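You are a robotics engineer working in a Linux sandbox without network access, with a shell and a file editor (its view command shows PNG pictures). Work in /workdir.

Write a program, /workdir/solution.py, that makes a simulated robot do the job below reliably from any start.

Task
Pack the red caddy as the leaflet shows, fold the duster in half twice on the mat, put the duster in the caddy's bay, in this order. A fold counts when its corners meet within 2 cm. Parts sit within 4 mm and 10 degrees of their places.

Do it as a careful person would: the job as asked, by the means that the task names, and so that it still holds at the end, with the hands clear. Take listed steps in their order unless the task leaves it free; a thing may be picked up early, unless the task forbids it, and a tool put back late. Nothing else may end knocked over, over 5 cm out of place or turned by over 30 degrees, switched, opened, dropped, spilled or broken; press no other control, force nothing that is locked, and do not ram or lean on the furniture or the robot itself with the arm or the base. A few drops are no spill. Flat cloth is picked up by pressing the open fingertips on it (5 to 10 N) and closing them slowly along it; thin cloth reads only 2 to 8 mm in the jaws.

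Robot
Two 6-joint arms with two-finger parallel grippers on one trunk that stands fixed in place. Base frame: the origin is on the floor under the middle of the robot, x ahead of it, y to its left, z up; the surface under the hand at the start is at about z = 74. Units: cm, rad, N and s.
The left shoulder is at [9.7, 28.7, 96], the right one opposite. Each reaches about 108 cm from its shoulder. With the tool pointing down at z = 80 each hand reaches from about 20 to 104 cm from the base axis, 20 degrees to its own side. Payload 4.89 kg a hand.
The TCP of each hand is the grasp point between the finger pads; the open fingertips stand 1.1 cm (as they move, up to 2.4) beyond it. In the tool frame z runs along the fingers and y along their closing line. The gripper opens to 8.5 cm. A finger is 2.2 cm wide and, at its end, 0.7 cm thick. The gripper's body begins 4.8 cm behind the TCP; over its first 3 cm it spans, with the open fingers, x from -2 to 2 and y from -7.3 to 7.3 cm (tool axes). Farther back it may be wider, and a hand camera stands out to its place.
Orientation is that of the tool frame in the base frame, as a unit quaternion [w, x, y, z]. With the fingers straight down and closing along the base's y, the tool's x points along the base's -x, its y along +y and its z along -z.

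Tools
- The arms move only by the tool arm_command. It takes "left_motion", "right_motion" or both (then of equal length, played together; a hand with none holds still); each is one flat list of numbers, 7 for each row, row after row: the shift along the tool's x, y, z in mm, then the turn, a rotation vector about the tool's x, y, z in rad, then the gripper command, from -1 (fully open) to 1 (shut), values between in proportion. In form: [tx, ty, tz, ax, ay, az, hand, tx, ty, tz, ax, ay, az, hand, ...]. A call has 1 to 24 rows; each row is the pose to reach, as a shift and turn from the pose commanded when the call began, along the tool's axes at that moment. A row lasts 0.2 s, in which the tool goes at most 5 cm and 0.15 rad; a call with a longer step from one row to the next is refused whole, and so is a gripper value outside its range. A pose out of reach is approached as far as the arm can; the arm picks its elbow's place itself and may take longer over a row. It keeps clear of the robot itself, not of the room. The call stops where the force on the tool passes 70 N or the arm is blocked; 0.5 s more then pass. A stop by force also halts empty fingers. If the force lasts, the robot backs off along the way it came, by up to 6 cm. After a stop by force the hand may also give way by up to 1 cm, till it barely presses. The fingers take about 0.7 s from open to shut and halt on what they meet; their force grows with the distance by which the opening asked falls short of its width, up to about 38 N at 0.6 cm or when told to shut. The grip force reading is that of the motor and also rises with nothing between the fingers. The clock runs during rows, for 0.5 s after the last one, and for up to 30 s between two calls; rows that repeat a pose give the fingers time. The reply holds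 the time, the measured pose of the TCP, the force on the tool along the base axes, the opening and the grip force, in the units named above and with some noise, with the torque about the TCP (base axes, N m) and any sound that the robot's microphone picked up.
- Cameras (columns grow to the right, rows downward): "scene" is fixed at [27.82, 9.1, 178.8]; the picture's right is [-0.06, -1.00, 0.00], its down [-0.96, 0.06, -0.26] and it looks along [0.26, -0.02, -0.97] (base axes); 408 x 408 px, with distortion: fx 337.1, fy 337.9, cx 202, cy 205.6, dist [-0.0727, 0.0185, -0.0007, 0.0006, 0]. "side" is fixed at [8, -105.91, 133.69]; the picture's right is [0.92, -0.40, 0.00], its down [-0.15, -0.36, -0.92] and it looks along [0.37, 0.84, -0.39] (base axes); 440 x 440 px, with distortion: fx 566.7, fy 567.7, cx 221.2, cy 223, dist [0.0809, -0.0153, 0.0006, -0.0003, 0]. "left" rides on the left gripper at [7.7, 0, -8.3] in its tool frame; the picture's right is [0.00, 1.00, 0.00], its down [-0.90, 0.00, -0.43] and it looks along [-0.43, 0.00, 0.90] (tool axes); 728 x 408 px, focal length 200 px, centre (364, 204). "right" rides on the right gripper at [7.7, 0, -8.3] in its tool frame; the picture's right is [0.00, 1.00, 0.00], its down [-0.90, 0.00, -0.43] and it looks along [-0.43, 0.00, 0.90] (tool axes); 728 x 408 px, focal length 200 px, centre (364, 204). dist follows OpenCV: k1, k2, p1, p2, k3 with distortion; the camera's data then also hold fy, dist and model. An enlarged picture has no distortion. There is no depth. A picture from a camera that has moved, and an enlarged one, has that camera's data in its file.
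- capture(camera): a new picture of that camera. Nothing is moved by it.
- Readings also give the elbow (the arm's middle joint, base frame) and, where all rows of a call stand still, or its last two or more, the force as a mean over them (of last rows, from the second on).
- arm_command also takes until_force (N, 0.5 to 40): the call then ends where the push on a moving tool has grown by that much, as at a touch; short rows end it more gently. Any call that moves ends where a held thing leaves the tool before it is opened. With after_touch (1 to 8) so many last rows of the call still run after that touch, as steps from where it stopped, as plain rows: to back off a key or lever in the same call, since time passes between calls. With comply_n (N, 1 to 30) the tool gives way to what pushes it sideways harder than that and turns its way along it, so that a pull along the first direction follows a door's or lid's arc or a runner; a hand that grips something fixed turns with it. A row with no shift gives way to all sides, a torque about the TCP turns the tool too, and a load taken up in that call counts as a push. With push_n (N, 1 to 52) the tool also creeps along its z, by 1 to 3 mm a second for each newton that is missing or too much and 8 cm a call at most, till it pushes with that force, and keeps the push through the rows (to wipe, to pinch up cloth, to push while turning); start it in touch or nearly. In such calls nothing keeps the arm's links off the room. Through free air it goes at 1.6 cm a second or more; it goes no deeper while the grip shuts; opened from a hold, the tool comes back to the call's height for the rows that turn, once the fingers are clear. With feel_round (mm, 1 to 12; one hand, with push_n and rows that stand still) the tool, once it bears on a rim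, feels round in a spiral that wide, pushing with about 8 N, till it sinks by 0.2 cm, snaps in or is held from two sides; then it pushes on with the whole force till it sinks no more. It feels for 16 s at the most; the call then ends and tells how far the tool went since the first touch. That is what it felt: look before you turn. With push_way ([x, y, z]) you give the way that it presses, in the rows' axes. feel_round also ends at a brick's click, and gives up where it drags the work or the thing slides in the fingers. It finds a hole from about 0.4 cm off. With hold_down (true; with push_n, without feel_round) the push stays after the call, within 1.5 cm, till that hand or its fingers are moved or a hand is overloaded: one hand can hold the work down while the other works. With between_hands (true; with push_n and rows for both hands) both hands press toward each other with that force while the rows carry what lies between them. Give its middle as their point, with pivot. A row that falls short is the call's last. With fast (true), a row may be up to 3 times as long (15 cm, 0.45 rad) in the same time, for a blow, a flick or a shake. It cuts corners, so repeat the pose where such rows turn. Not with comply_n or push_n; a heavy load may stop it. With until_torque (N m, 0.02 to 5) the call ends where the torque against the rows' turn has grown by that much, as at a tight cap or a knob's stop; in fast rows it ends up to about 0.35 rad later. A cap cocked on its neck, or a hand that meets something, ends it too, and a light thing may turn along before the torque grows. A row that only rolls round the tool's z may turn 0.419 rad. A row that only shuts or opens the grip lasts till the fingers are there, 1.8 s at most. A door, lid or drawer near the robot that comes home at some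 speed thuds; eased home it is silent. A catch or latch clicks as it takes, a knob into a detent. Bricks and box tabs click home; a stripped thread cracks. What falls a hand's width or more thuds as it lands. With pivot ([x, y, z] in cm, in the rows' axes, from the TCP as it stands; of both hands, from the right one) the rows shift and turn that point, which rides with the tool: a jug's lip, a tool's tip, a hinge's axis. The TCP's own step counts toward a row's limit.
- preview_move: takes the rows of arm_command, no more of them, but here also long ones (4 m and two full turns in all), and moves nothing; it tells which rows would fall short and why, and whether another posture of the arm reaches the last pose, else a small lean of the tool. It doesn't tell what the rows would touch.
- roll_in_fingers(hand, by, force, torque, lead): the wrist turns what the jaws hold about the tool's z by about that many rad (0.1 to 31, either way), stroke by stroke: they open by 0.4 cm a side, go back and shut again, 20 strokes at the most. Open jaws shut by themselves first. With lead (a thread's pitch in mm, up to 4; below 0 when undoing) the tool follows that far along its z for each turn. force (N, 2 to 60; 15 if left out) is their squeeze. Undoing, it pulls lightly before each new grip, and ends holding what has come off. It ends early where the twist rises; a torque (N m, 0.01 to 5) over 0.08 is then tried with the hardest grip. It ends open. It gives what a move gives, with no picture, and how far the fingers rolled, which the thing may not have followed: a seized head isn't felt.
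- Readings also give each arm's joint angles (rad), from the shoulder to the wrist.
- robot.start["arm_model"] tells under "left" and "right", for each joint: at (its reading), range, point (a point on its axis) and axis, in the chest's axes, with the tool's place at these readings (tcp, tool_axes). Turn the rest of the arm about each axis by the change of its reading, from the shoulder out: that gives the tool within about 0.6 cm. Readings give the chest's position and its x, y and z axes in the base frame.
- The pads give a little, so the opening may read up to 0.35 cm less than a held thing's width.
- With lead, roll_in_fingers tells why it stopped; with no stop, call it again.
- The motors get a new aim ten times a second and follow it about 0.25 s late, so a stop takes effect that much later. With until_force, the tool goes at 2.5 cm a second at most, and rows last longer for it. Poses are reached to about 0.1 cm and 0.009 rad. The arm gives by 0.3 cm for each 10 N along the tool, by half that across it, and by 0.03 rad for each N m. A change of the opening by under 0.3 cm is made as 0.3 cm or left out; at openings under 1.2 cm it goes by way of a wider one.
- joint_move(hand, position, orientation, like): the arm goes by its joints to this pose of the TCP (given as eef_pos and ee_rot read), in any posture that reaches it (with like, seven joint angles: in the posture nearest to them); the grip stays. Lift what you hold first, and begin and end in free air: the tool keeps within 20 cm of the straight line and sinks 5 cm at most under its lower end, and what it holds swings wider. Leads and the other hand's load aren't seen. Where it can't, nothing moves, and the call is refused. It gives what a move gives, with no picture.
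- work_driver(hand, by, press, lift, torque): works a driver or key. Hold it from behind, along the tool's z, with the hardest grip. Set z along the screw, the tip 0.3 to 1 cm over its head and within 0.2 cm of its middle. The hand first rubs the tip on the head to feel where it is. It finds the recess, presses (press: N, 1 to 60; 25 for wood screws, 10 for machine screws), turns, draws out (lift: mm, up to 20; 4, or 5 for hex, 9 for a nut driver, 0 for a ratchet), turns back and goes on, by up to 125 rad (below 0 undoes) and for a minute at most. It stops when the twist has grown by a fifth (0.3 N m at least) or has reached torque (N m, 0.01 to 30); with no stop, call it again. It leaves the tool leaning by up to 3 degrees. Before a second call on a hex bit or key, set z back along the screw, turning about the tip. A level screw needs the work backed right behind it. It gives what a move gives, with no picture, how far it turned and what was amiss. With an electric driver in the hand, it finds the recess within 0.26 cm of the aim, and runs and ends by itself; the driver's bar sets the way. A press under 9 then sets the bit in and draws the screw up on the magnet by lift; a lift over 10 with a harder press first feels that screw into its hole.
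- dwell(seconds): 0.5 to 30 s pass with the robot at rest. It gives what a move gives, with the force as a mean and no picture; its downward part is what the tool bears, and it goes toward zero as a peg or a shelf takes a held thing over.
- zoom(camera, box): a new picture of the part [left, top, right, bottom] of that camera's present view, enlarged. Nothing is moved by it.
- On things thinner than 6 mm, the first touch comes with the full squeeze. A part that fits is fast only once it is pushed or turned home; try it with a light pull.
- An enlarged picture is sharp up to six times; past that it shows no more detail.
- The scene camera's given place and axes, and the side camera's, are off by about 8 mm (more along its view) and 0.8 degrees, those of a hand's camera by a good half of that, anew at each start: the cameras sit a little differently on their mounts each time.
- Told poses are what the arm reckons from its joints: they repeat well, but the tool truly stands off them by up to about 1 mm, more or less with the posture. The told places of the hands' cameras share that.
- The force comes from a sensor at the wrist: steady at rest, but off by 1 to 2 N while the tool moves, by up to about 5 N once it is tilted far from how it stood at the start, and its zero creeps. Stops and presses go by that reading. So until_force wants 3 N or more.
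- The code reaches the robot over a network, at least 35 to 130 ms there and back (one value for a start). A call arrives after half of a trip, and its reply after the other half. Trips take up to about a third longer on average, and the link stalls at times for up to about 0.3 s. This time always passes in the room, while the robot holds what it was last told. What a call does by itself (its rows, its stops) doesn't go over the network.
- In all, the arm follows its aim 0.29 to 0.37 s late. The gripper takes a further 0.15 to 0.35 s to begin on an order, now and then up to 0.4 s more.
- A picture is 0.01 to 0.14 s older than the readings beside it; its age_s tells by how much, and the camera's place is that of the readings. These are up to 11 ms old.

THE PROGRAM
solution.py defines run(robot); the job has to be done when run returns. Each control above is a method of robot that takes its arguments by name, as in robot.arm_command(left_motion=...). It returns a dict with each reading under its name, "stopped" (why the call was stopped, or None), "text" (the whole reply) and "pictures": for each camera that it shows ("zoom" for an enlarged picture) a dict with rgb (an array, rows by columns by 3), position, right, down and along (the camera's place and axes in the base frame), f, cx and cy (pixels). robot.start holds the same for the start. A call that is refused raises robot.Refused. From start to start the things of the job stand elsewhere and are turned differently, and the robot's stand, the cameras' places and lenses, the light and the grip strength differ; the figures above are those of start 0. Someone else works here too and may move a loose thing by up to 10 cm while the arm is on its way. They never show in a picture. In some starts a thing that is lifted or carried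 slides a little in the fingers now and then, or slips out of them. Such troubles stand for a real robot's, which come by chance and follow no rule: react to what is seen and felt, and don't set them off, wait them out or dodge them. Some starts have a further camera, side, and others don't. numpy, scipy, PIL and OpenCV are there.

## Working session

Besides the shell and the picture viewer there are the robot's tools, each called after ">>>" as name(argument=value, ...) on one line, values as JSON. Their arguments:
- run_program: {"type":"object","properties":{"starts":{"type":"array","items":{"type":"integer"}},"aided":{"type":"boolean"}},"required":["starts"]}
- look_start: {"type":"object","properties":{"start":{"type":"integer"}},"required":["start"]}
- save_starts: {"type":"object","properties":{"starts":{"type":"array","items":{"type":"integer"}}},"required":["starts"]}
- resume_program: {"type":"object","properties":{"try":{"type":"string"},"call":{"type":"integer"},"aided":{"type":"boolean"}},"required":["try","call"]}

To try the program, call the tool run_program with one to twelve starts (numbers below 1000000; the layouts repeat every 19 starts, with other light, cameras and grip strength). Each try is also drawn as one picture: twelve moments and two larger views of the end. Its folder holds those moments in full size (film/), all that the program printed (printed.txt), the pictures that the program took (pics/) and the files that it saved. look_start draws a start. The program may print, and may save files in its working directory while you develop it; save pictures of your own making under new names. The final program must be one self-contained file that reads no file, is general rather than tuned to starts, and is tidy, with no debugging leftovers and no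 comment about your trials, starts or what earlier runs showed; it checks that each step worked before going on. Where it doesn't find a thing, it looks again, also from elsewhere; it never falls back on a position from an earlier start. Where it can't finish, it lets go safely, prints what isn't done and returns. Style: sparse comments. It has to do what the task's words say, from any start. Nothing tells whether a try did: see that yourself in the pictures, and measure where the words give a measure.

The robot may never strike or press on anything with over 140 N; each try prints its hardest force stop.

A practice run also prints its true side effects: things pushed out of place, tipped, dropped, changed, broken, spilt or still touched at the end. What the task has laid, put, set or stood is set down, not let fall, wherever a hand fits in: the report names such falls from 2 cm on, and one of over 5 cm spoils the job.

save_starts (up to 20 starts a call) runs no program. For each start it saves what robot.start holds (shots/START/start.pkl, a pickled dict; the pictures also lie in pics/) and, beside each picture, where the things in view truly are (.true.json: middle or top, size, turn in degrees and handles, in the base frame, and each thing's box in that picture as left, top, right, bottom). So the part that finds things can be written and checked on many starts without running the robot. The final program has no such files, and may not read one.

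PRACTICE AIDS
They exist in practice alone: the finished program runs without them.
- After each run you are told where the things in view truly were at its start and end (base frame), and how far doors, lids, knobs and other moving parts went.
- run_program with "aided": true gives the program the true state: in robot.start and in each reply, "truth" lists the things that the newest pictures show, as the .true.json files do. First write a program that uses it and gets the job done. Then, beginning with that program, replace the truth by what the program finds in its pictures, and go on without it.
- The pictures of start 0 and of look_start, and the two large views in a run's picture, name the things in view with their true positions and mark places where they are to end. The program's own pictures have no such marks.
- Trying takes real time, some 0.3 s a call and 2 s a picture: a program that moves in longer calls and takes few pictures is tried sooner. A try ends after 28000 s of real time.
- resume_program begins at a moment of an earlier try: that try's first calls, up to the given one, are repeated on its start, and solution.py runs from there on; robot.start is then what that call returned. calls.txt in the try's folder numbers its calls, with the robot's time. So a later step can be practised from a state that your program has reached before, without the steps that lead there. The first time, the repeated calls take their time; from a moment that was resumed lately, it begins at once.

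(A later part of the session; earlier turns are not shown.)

>>> run_program(starts=[95,96,97,98,99,101,102,104,107,108,110,113], aided=true)

```text
start 95: the program ran to its end; ended at 983 s after 480 calls; force stops 0; side effects: kit cloth is still touched; picture: runs/122_start95/film.png
truly, at the start (base frame, cm): breakdown caddy middle [56.3, -24.0, 75.3], turned -90.0 degrees; chain lube can middle [66.0, -3.5, 79.4], turned -90.0 degrees; brake fluid bottle middle [66.0, 18.5, 78.4], turned -90.0 degrees; bulb carton middle [66.0, 7.5, 77.3], turned -90.0 degrees; patch tin middle [55.5, 7.5, 75.7], turned -90.0 degrees; fuse carton middle [45.5, -3.5, 75.6], turned -90.0 degrees; tape roll middle [55.5, 18.5, 75.4], turned -90.0 degrees; spark plug carton middle [55.5, -3.5, 75.6], turned -90.0 degrees; box spanner middle [45.5, 12.5, 75.5], turned -90.0 degrees; duster middle [71.2, 39.6, 75.9], its own corners [[62.3, 42.9, 74.5], [66.5, 39.5, 74.1], [67.9, 34.3, 75.4], [75.4, 49.8, 74.1]], 27% lying open; mat top [55.5, 7.5, 74.5], turned -90.0 degrees; caddy's bay top [47.7, -23.9, 74.3], turned -90.0 degrees; rubber mat middle [55.5, 7.5, 74.2], turned -90.0 degrees; leaflet middle [85.9, 1.3, 87.3], turned -90.0 degrees
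truly, at the end (base frame, cm): breakdown caddy middle [56.3, -24.0, 75.3], turned -90.0 degrees; chain lube can middle [70.9, -18.0, 80.3], turned -90.0 degrees; brake fluid bottle middle [71.0, -24.1, 79.3], turned -90.0 degrees; bulb carton middle [70.8, -30.3, 78.2], turned -91.0 degrees; patch tin middle [65.0, -18.0, 76.6], turned -89.0 degrees; fuse carton middle [64.9, -24.3, 76.5], turned -91.0 degrees; tape roll middle [64.9, -30.2, 76.3], turned -82.0 degrees; spark plug carton middle [59.4, -19.3, 76.5], turned -90.0 degrees; box spanner middle [59.3, -28.9, 76.4], turned -90.0 degrees; duster middle [36.9, 59.8, 83.5], its own corners [[30.2, 59.3, 79.0], [40.0, 59.7, 67.2], [33.8, 64.2, 77.3], [35.8, 60.0, 104.1]], 16% lying open; mat top [55.5, 7.5, 74.5], turned -90.0 degrees; caddy's bay top [47.7, -23.9, 74.3], turned -90.0 degrees
Trying again: a move was stopped (stopped in row 19 (right hand): the held thing left the tool; the commanded pose is now the measured one).
Not done: folding the duster and putting it in the bay (the duster could not be spread out).

start 96: the program ran to its end; ended at 862 s after 446 calls; force stops 0; side effects: none; picture: runs/122_start96/film.png
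truly, at the start (base frame, cm): breakdown caddy middle [55.0, -39.9, 75.3], turned -90.0 degrees; chain lube can middle [64.7, -18.7, 79.4], turned -90.0 degrees; brake fluid bottle middle [64.5, 3.3, 78.4], turned -90.0 degrees; bulb carton middle [64.6, -7.7, 77.3], turned -90.0 degrees; patch tin middle [54.1, -7.8, 75.7], turned -90.0 degrees; fuse carton middle [44.2, -18.9, 75.6], turned -90.0 degrees; tape roll middle [54.0, 3.2, 75.4], turned -90.0 degrees; spark plug carton middle [54.2, -18.8, 75.6], turned -90.0 degrees; box spanner middle [44.0, -2.9, 75.5], turned -90.0 degrees; duster middle [71.8, 25.6, 75.9], its own corners [[65.6, 32.8, 75.6], [69.7, 25.7, 74.1], [67.7, 20.9, 74.8], [77.0, 33.2, 74.1]], 25% lying open; mat top [54.1, -7.8, 74.5], turned -90.0 degrees; caddy's bay top [46.4, -39.9, 74.3], turned -90.0 degrees; leaflet middle [85.7, -12.3, 87.3], turned -91.0 degrees; rubber mat middle [54.1, -7.8, 74.2], turned -90.0 degrees
truly, at the end (base frame, cm): breakdown caddy middle [55.0, -39.9, 75.3], turned -90.0 degrees; chain lube can middle [69.5, -33.7, 80.3], turned -90.0 degrees; brake fluid bottle middle [69.5, -39.8, 79.3], turned -90.0 degrees; bulb carton middle [69.6, -46.0, 78.2], turned -90.0 degrees; patch tin middle [63.4, -33.7, 76.6], turned -85.0 degrees; fuse carton middle [63.6, -40.0, 76.5], turned -90.0 degrees; tape roll middle [63.7, -46.0, 76.3], turned -89.0 degrees; spark plug carton middle [58.0, -35.2, 76.5], turned -90.0 degrees; box spanner middle [58.0, -44.7, 76.4], turned -90.0 degrees; duster middle [45.7, -39.5, 75.1], its own corners [[53.1, -34.7, 74.5], [52.4, -36.6, 75.6], [49.0, -30.8, 75.0], [48.0, -30.4, 74.9]], 27% lying open; mat top [54.1, -7.8, 74.5], turned -90.0 degrees; caddy's bay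 top [46.4, -39.9, 74.3], turned -90.0 degrees
Trying again: a move was stopped (stopped in row 4 (right hand): the held thing left the tool; the commanded pose is now the measured one).
Trying again: a move was stopped (stopped in row 13 (right hand): the held thing left the tool; the commanded pose is now the measured one).
Not done: folding the duster and putting it in the bay (it lies folded in the bay, but its corners seem to be over 2 cm apart).

start 97: the program ran to its end; ended at 1080 s after 507 calls; force stops 0; side effects: none; picture: runs/122_start97/film.png
truly, at the start (base frame, cm): breakdown caddy middle [49.9, -32.5, 75.3], turned -91.0 degrees; chain lube can middle [61.0, -13.5, 79.4], turned -90.0 degrees; brake fluid bottle middle [61.0, 8.5, 78.4], turned -90.0 degrees; bulb carton middle [61.0, -2.5, 77.3], turned -90.0 degrees; patch tin middle [50.5, -2.5, 75.7], turned -90.0 degrees; fuse carton middle [40.5, -13.5, 75.6], turned -90.0 degrees; tape roll middle [50.5, 8.5, 75.4], turned -90.0 degrees; spark plug carton middle [50.5, -13.5, 75.6], turned -90.0 degrees; box spanner middle [40.5, 2.5, 75.5], turned -90.0 degrees; duster middle [63.0, 28.6, 75.9], its own corners [[56.5, 35.2, 75.5], [61.1, 28.3, 74.1], [57.8, 23.9, 74.4], [68.6, 35.8, 74.1]], 25% lying open; mat top [50.5, -2.5, 74.5], turned -90.0 degrees; caddy's bay top [41.3, -32.4, 74.3], turned -91.0 degrees; leaflet middle [81.0, -8.4, 87.3], turned -92.0 degrees; rubber mat middle [50.5, -2.5, 74.2], turned -90.0 degrees
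truly, at the end (base frame, cm): breakdown caddy middle [49.9, -32.5, 75.3], turned -91.0 degrees; chain lube can middle [64.6, -26.5, 80.3], turned -91.0 degrees; brake fluid bottle middle [64.5, -32.6, 79.3], turned -91.0 degrees; bulb carton middle [64.4, -39.0, 78.2], turned -91.0 degrees; patch tin middle [58.6, -26.5, 76.6], turned -90.0 degrees; fuse carton middle [58.5, -32.8, 76.5], turned -91.0 degrees; tape roll middle [58.5, -38.8, 76.3], turned -90.0 degrees; spark plug carton middle [52.9, -27.9, 76.5], turned -91.0 degrees; box spanner middle [52.8, -37.3, 76.4], turned -91.0 degrees; duster middle [41.3, -32.3, 75.2], its own corners [[49.0, -25.8, 74.5], [48.1, -26.5, 76.1], [48.8, -28.3, 75.3], [47.1, -25.9, 74.5]], 26% lying open; mat top [50.5, -2.5, 74.5], turned -90.0 degrees; caddy's bay top [41.3, -32.4, 74.3], turned -91.0 degrees
Trying again: the brake fluid bottle was not gripped squarely.
Not done: folding the duster and putting it in the bay (it lies folded in the bay, but its corners seem to be over 2 cm apart).

start 98: the program ran to its end; ended at 913 s after 451 calls; force stops 0; side effects: none; picture: runs/122_start98/film.png
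truly, at the start (base frame, cm): breakdown caddy middle [70.0, -34.3, 75.3], turned -86.0 degrees; chain lube can middle [81.0, -13.5, 79.4], turned -90.0 degrees; brake fluid bottle middle [81.0, 8.5, 78.4], turned -90.0 degrees; bulb carton middle [81.0, -2.5, 77.3], turned -90.0 degrees; patch tin middle [70.5, -2.5, 75.7], turned -90.0 degrees; fuse carton middle [60.5, -13.5, 75.6], turned -90.0 degrees; tape roll middle [70.5, 8.5, 75.4], turned -90.0 degrees; spark plug carton middle [70.5, -13.5, 75.6], turned -90.0 degrees; box spanner middle [60.5, 2.5, 75.5], turned -90.0 degrees; duster middle [78.6, 28.3, 75.8], its own corners [[70.7, 33.3, 76.7], [76.2, 28.5, 74.2], [73.7, 23.4, 74.6], [85.8, 36.0, 74.1]], 27% lying open; mat top [70.5, -2.5, 74.5], turned -90.0 degrees; caddy's bay top [61.4, -34.9, 74.3], turned -86.0 degrees; rubber mat middle [70.5, -2.5, 74.2], turned -90.0 degrees; leaflet middle [101.6, -10.4, 87.3], turned -95.0 degrees
truly, at the end (base frame, cm): breakdown caddy middle [70.0, -34.3, 75.3], turned -86.0 degrees; chain lube can middle [84.1, -27.1, 80.3], turned -91.0 degrees; brake fluid bottle middle [84.6, -33.3, 79.3], turned -86.0 degrees; bulb carton middle [85.0, -39.3, 78.2], turned -86.0 degrees; patch tin middle [78.2, -27.6, 76.6], turned -90.0 degrees; fuse carton middle [78.6, -33.8, 76.5], turned -86.0 degrees; tape roll middle [79.0, -39.8, 76.3], turned -86.0 degrees; spark plug carton middle [72.6, -29.4, 76.5], turned -86.0 degrees; box spanner middle [73.2, -38.8, 76.4], turned -86.0 degrees; duster middle [61.2, -35.9, 75.4], its own corners [[68.4, -28.7, 74.5], [67.0, -29.5, 75.0], [66.5, -28.9, 75.0], [66.8, -30.3, 74.5]], 24% lying open; mat top [70.5, -2.5, 74.5], turned -90.0 degrees; caddy's bay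 top [61.4, -34.9, 74.3], turned -86.0 degrees
Not done: folding the duster and putting it in the bay (it lies folded in the bay, but its corners seem to be over 2 cm apart).

start 99: the program ran to its end; ended at 962 s after 495 calls; force stops 0; side effects: none; picture: runs/122_start99/film.png
truly, at the start (base frame, cm): breakdown caddy middle [94.8, -37.3, 75.3], turned -41.0 degrees; chain lube can middle [88.0, -15.9, 79.4], turned -45.0 degrees; brake fluid bottle middle [72.5, -0.4, 78.4], turned -45.0 degrees; bulb carton middle [80.3, -8.1, 77.3], turned -45.0 degrees; patch tin middle [72.8, -15.6, 75.7], turned -45.0 degrees; fuse carton middle [73.5, -30.4, 75.6], turned -45.0 degrees; tape roll middle [65.1, -7.8, 75.4], turned -45.0 degrees; spark plug carton middle [80.6, -23.3, 75.6], turned -45.0 degrees; box spanner middle [62.2, -19.1, 75.5], turned -45.0 degrees; duster middle [57.4, 15.4, 75.8], its own corners [[49.0, 14.5, 76.1], [55.9, 13.0, 74.1], [56.9, 7.4, 74.1], [58.7, 25.1, 74.1]], 25% lying open; mat top [72.8, -15.6, 74.5], turned -45.0 degrees; caddy's bay top [89.1, -43.8, 74.3], turned -41.0 degrees; rubber mat middle [72.8, -15.6, 74.2], turned -45.0 degrees
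truly, at the end (base frame, cm): breakdown caddy middle [95.2, -37.0, 75.3], turned -42.0 degrees; chain lube can middle [100.2, -22.1, 80.3], turned -42.0 degrees; brake fluid bottle middle [104.9, -26.1, 79.3], turned -42.0 degrees; bulb carton middle [109.5, -30.3, 78.2], turned -41.0 degrees; patch tin middle [96.3, -26.5, 76.6], turned -42.0 degrees; fuse carton middle [101.1, -30.7, 76.5], turned -41.0 degrees; tape roll middle [105.6, -34.8, 76.3], turned -42.0 degrees; spark plug carton middle [93.7, -31.6, 76.5], turned -41.0 degrees; box spanner middle [100.8, -38.1, 76.4], turned -41.0 degrees; duster middle [66.3, -16.4, 74.7], its own corners [[67.6, -35.1, 74.1], [48.9, -17.1, 74.1], [65.0, 3.2, 74.6], [84.5, -14.8, 74.8]], 95% lying open; mat top [72.8, -15.6, 74.5], turned -45.0 degrees; caddy's bay top [89.5, -43.5, 74.3], turned -42.0 degrees; rubber mat middle [72.8, -15.6, 74.2], turned -45.0 degrees
Not done: folding the duster and putting it in the bay (the duster could not be spread out).

start 101: the program ran to its end; ended at 919 s after 430 calls; force stops 0; side effects: none; picture: runs/122_start101/film.png
truly, at the start (base frame, cm): breakdown caddy middle [70.2, -39.2, 75.3], turned -92.0 degrees; chain lube can middle [81.0, -18.5, 79.4], turned -90.0 degrees; brake fluid bottle middle [81.0, 3.5, 78.4], turned -90.0 degrees; bulb carton middle [81.0, -7.5, 77.3], turned -90.0 degrees; patch tin middle [70.5, -7.5, 75.7], turned -90.0 degrees; fuse carton middle [60.5, -18.5, 75.6], turned -90.0 degrees; tape roll middle [70.5, 3.5, 75.4], turned -90.0 degrees; spark plug carton middle [70.5, -18.5, 75.6], turned -90.0 degrees; box spanner middle [60.5, -2.5, 75.5], turned -90.0 degrees; duster middle [86.0, 26.5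, 75.9], its own corners [[78.4, 31.8, 75.6], [84.0, 25.6, 74.1], [84.3, 19.1, 78.2], [90.0, 36.2, 73.9]], 26% lying open; mat top [70.5, -7.5, 74.5], turned -90.0 degrees; caddy's bay top [61.7, -38.9, 74.3], turned -92.0 degrees; rubber mat middle [70.5, -7.5, 74.2], turned -90.0 degrees
truly, at the end (base frame, cm): breakdown caddy middle [70.2, -39.2, 75.3], turned -92.0 degrees; chain lube can middle [85.1, -33.5, 80.3], turned -87.0 degrees; brake fluid bottle middle [84.9, -39.8, 79.3], turned -92.0 degrees; bulb carton middle [84.6, -46.1, 78.2], turned -92.0 degrees; patch tin middle [79.1, -33.5, 76.6], turned -92.0 degrees; fuse carton middle [78.9, -39.7, 76.5], turned -92.0 degrees; tape roll middle [78.7, -45.8, 76.3], turned -92.0 degrees; spark plug carton middle [73.4, -34.6, 76.5], turned -92.0 degrees; box spanner middle [73.2, -44.1, 76.4], turned -92.0 degrees; duster middle [61.5, -39.5, 75.3], its own corners [[68.1, -33.3, 74.5], [70.3, -38.0, 74.5], [69.5, -35.9, 74.5], [66.0, -32.4, 75.9]], 27% lying open; mat top [70.5, -7.5, 74.5], turned -90.0 degrees; caddy's bay top [61.7, -38.9, 74.3], turned -92.0 degrees
Not done: folding the duster and putting it in the bay (it lies folded in the bay, but its corners seem to be over 2 cm apart).

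start 102: the program ran to its end; ended at 814 s after 393 calls; force stops 0; side effects: none; picture: runs/122_start102/film.png
truly, at the start (base frame, cm): breakdown caddy middle [61.5, -28.5, 75.3], turned -90.0 degrees; chain lube can middle [71.0, -8.5, 79.4], turned -90.0 degrees; brake fluid bottle middle [71.0, 13.5, 78.4], turned -90.0 degrees; bulb carton middle [71.0, 2.5, 77.3], turned -90.0 degrees; patch tin middle [60.5, 2.5, 75.7], turned -90.0 degrees; fuse carton middle [50.5, -8.5, 75.6], turned -90.0 degrees; tape roll middle [60.5, 13.5, 75.4], turned -90.0 degrees; spark plug carton middle [60.5, -8.5, 75.6], turned -90.0 degrees; box spanner middle [50.5, 7.5, 75.5], turned -90.0 degrees; duster middle [77.4, 34.6, 76.0], its own corners [[70.3, 40.4, 75.8], [75.2, 34.4, 74.3], [72.9, 29.0, 74.1], [83.1, 41.6, 74.1]], 24% lying open; mat top [60.5, 2.5, 74.5], turned -90.0 degrees; caddy's bay top [52.9, -28.5, 74.3], turned -90.0 degrees; rubber mat middle [60.5, 2.5, 74.2], turned -90.0 degrees; leaflet middle [91.4, -4.9, 87.3], turned -89.0 degrees
truly, at the end (base frame, cm): breakdown caddy middle [61.5, -28.5, 75.3], turned -90.0 degrees; chain lube can middle [76.0, -22.3, 80.3], turned -90.0 degrees; brake fluid bottle middle [76.0, -28.5, 79.3], turned -90.0 degrees; bulb carton middle [76.1, -34.6, 78.2], turned -90.0 degrees; patch tin middle [70.0, -22.4, 76.6], turned -89.0 degrees; fuse carton middle [70.1, -28.7, 76.5], turned -90.0 degrees; tape roll middle [70.1, -34.8, 76.3], turned -90.0 degrees; spark plug carton middle [64.5, -23.8, 76.5], turned -90.0 degrees; box spanner middle [64.4, -33.3, 76.4], turned -90.0 degrees; duster middle [52.4, -29.5, 75.1], its own corners [[59.6, -22.5, 75.0], [58.4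, -22.5, 75.2], [58.3, -23.9, 74.5], [58.3, -23.7, 75.4]], 25% lying open; mat top [60.5, 2.5, 74.5], turned -90.0 degrees; caddy's bay top [52.9, -28.5, 74.3], turned -90.0 degrees

start 104: the program ran to its end; ended at 871 s after 424 calls; force stops 0; side effects: none; picture: runs/122_start104/film.png
truly, at the start (base frame, cm): breakdown caddy middle [101.9, -31.6, 75.3], turned -43.0 degrees; chain lube can middle [95.1, -8.8, 79.4], turned -45.0 degrees; brake fluid bottle middle [79.5, 6.7, 78.4], turned -45.0 degrees; bulb carton middle [87.3, -1.1, 77.3], turned -45.0 degrees; patch tin middle [79.9, -8.5, 75.7], turned -45.0 degrees; fuse carton middle [80.6, -23.3, 75.6], turned -45.0 degrees; tape roll middle [72.1, -0.7, 75.4], turned -45.0 degrees; spark plug carton middle [87.7, -16.3, 75.6], turned -45.0 degrees; box spanner middle [69.3, -12.0, 75.5], turned -45.0 degrees; duster middle [65.4, 25.5, 75.8], its own corners [[56.1, 24.4, 76.3], [64.1, 23.5, 74.1], [67.5, 18.3, 74.7], [62.7, 35.4, 74.0]], 28% lying open; mat top [79.9, -8.5, 74.5], turned -45.0 degrees; caddy's bay top [96.0, -37.9, 74.3], turned -43.0 degrees; rubber mat middle [79.9, -8.5, 74.2], turned -45.0 degrees
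truly, at the end (base frame, cm): breakdown caddy middle [101.8, -32.6, 75.3], turned -43.0 degrees; chain lube can middle [107.0, -17.6, 80.3], turned -43.0 degrees; brake fluid bottle middle [111.7, -21.9, 79.3], turned -42.0 degrees; bulb carton middle [116.1, -26.0, 78.2], turned -43.0 degrees; patch tin middle [103.1, -22.1, 76.6], turned -43.0 degrees; fuse carton middle [107.8, -26.3, 76.5], turned -43.0 degrees; tape roll middle [112.1, -30.3, 76.3], turned -41.0 degrees; spark plug carton middle [100.4, -27.2, 76.5], turned -43.0 degrees; box spanner middle [107.3, -33.6, 76.4], turned -43.0 degrees; duster middle [96.3, -39.8, 75.0], its own corners [[95.9, -30.3, 74.6], [94.9, -32.0, 75.7], [95.7, -31.8, 76.3], [95.9, -30.5, 74.5]], 26% lying open; mat top [79.9, -8.5, 74.5], turned -45.0 degrees; caddy's bay top [96.0, -38.9, 74.3], turned -43.0 degrees
Not done: folding the duster and putting it in the bay (it lies folded in the bay, but its corners seem to be over 2 cm apart).

start 107: the program ran to its end; ended at 1109 s after 537 calls; force stops 0; side effects: none; picture: runs/122_start107/film.png
truly, at the start (base frame, cm): breakdown caddy middle [61.5, -28.5, 75.3], turned -90.0 degrees; chain lube can middle [71.0, -8.5, 79.4], turned -90.0 degrees; brake fluid bottle middle [71.0, 13.5, 78.4], turned -90.0 degrees; bulb carton middle [71.0, 2.5, 77.3], turned -90.0 degrees; patch tin middle [60.5, 2.5, 75.7], turned -90.0 degrees; fuse carton middle [50.5, -8.5, 75.6], turned -90.0 degrees; tape roll middle [60.5, 13.5, 75.4], turned -90.0 degrees; spark plug carton middle [60.5, -8.5, 75.6], turned -90.0 degrees; box spanner middle [50.5, 7.5, 75.5], turned -90.0 degrees; duster middle [68.4, 32.7, 76.0], its own corners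 [[61.1, 38.5, 76.4], [66.5, 33.4, 74.1], [64.0, 27.6, 74.1], [74.8, 40.3, 74.1]], 25% lying open; mat top [60.5, 2.5, 74.5], turned -90.0 degrees; caddy's bay top [52.9, -28.5, 74.3], turned -90.0 degrees; rubber mat middle [60.5, 2.5, 74.2], turned -90.0 degrees; leaflet middle [91.5, -4.5, 87.3], turned -88.0 degrees
truly, at the end (base frame, cm): breakdown caddy middle [61.5, -28.5, 75.3], turned -90.0 degrees; chain lube can middle [76.0, -22.3, 80.3], turned -90.0 degrees; brake fluid bottle middle [76.1, -28.5, 79.3], turned -90.0 degrees; bulb carton middle [76.0, -34.8, 78.2], turned -90.0 degrees; patch tin middle [70.1, -22.4, 76.6], turned -90.0 degrees; fuse carton middle [70.2, -28.7, 76.5], turned -90.0 degrees; tape roll middle [70.1, -34.7, 76.3], turned -90.0 degrees; spark plug carton middle [64.4, -23.8, 76.5], turned -90.0 degrees; box spanner middle [64.6, -33.3, 76.4], turned -90.0 degrees; duster middle [52.9, -27.8, 75.0], its own corners [[58.1, -21.6, 74.5], [57.6, -23.0, 76.0], [60.3, -20.7, 75.4], [59.0, -21.0, 74.5]], 26% lying open; mat top [60.5, 2.5, 74.5], turned -90.0 degrees; caddy's bay top [52.9, -28.5, 74.3], turned -90.0 degrees
Not done: folding the duster and putting it in the bay (it lies folded in the bay, but its corners seem to be over 2 cm apart).

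start 108: the program ran to its end; ended at 856 s after 419 calls; force stops 0; side effects: none; picture: runs/122_start108/film.png
truly, at the start (base frame, cm): breakdown caddy middle [76.5, -38.5, 75.3], turned -90.0 degrees; chain lube can middle [86.0, -18.5, 79.4], turned -90.0 degrees; brake fluid bottle middle [86.0, 3.5, 78.4], turned -90.0 degrees; bulb carton middle [86.0, -7.5, 77.3], turned -90.0 degrees; patch tin middle [75.5, -7.5, 75.7], turned -90.0 degrees; fuse carton middle [65.5, -18.5, 75.6], turned -90.0 degrees; tape roll middle [75.5, 3.5, 75.4], turned -90.0 degrees; spark plug carton middle [75.5, -18.5, 75.6], turned -90.0 degrees; box spanner middle [65.5, -2.5, 75.5], turned -90.0 degrees; duster middle [92.2, 24.4, 76.0], its own corners [[85.7, 31.4, 75.3], [90.9, 24.9, 74.2], [88.3, 19.4, 77.6], [97.4, 34.0, 74.1]], 29% lying open; mat top [75.5, -7.5, 74.5], turned -90.0 degrees; caddy's bay top [67.9, -38.5, 74.3], turned -90.0 degrees
truly, at the end (base frame, cm): breakdown caddy middle [76.5, -38.5, 75.3], turned -90.0 degrees; chain lube can middle [91.0, -32.3, 80.3], turned -90.0 degrees; brake fluid bottle middle [91.1, -38.5, 79.3], turned -90.0 degrees; bulb carton middle [91.1, -44.7, 78.2], turned -90.0 degrees; patch tin middle [85.1, -32.4, 76.6], turned -90.0 degrees; fuse carton middle [85.0, -38.7, 76.5], turned -90.0 degrees; tape roll middle [85.2, -44.7, 76.3], turned -90.0 degrees; spark plug carton middle [79.6, -33.7, 76.5], turned -90.0 degrees; box spanner middle [79.5, -43.4, 76.4], turned -90.0 degrees; duster middle [67.6, -38.6, 75.3], its own corners [[72.4, -31.9, 76.3], [73.5, -33.4, 74.7], [73.4, -31.5, 75.1], [74.5, -31.6, 74.9]], 24% lying open; mat top [75.5, -7.5, 74.5], turned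 -90.0 degrees; caddy's bay top [67.9, -38.5, 74.3], turned -90.0 degrees
Not done: folding the duster and putting it in the bay (it lies folded in the bay, but its corners seem to be over 2 cm apart).

start 110: the program ran to its end; ended at 1089 s after 520 calls; force stops 0; side effects: none; picture: runs/122_start110/film.png
truly, at the start (base frame, cm): breakdown caddy middle [76.5, -33.5, 75.3], turned -90.0 degrees; chain lube can middle [84.2, -14.3, 79.4], turned -91.0 degrees; brake fluid bottle middle [84.6, 7.7, 78.4], turned -91.0 degrees; bulb carton middle [84.4, -3.3, 77.3], turned -91.0 degrees; patch tin middle [73.9, -3.1, 75.7], turned -91.0 degrees; fuse carton middle [63.7, -14.0, 75.6], turned -91.0 degrees; tape roll middle [74.1, 7.9, 75.4], turned -91.0 degrees; spark plug carton middle [73.7, -14.1, 75.6], turned -91.0 degrees; box spanner middle [64.0, 2.0, 75.5], turned -91.0 degrees; duster middle [92.2, 29.2, 75.9], its own corners [[85.7, 37.6, 76.6], [89.5, 28.8, 74.1], [88.2, 23.4, 74.1], [97.1, 37.8, 74.1]], 27% lying open; mat top [73.9, -3.1, 74.5], turned -91.0 degrees; caddy's bay top [67.9, -33.5, 74.3], turned -90.0 degrees; rubber mat middle [73.9, -3.1, 74.2], turned -91.0 degrees
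truly, at the end (base frame, cm): breakdown caddy middle [76.5, -33.5, 75.3], turned -90.0 degrees; chain lube can middle [91.1, -27.3, 80.3], turned -90.0 degrees; brake fluid bottle middle [91.1, -33.5, 79.3], turned -91.0 degrees; bulb carton middle [91.1, -39.8, 78.2], turned -90.0 degrees; patch tin middle [85.1, -27.4, 76.6], turned -85.0 degrees; fuse carton middle [85.1, -33.7, 76.5], turned -90.0 degrees; tape roll middle [85.1, -39.7, 76.3], turned -90.0 degrees; spark plug carton middle [79.4, -28.8, 76.5], turned -90.0 degrees; box spanner middle [79.6, -38.3, 76.4], turned -90.0 degrees; duster middle [67.8, -34.1, 75.3], its own corners [[74.6, -27.1, 74.6], [74.2, -28.8, 75.1], [74.4, -29.1, 74.5], [74.6, -27.5, 74.5]], 25% lying open; mat top [73.9, -3.2, 74.5], turned -91.0 degrees; caddy's bay top [67.9, -33.5, 74.3], turned -90.0 degrees

start 113: the program ran to its end; ended at 559 s after 296 calls; force stops 0; side effects: none; picture: runs/122_start113/film.png
truly, at the start (base frame, cm): breakdown caddy middle [70.8, -29.0, 75.3], turned -93.0 degrees; chain lube can middle [81.0, -8.5, 79.4], turned -90.0 degrees; brake fluid bottle middle [81.0, 13.5, 78.4], turned -90.0 degrees; bulb carton middle [81.0, 2.5, 77.3], turned -90.0 degrees; patch tin middle [70.5, 2.5, 75.7], turned -90.0 degrees; fuse carton middle [60.5, -8.5, 75.6], turned -90.0 degrees; tape roll middle [70.5, 13.5, 75.4], turned -90.0 degrees; spark plug carton middle [70.5, -8.5, 75.6], turned -90.0 degrees; box spanner middle [60.5, 7.5, 75.5], turned -90.0 degrees; duster middle [84.7, 35.7, 76.0], its own corners [[74.9, 38.7, 74.8], [82.6, 35.5, 74.1], [81.9, 29.7, 74.1], [90.3, 44.6, 74.1]], 26% lying open; mat top [70.5, 2.5, 74.5], turned -90.0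 degrees; caddy's bay top [62.3, -28.6, 74.3], turned -93.0 degrees; rubber mat middle [70.5, 2.5, 74.2], turned -90.0 degrees
truly, at the end (base frame, cm): breakdown caddy middle [70.8, -29.0, 75.3], turned -93.0 degrees; chain lube can middle [85.8, -23.7, 80.3], turned -93.0 degrees; brake fluid bottle middle [85.4, -29.8, 79.3], turned -93.0 degrees; bulb carton middle [85.0, -36.1, 78.2], turned -93.0 degrees; patch tin middle [79.9, -23.5, 76.6], turned -94.0 degrees; fuse carton middle [79.5, -29.7, 76.5], turned -93.0 degrees; tape roll middle [79.1, -35.7, 76.3], turned -93.0 degrees; spark plug carton middle [74.1, -24.6, 76.5], turned -93.0 degrees; box spanner middle [73.6, -34.0, 76.4], turned -93.0 degrees; duster middle [62.4, -29.9, 74.9], its own corners [[69.5, -25.0, 75.2], [68.0, -23.5, 74.6], [69.7, -24.0, 74.5], [68.2, -24.9, 74.7]], 26% lying open; mat top [70.5, 2.5, 74.5], turned -90.0 degrees; caddy's bay top [62.3, -28.6, 74.3], turned -93.0 degrees
Trying again: no way to take the tape roll.
```

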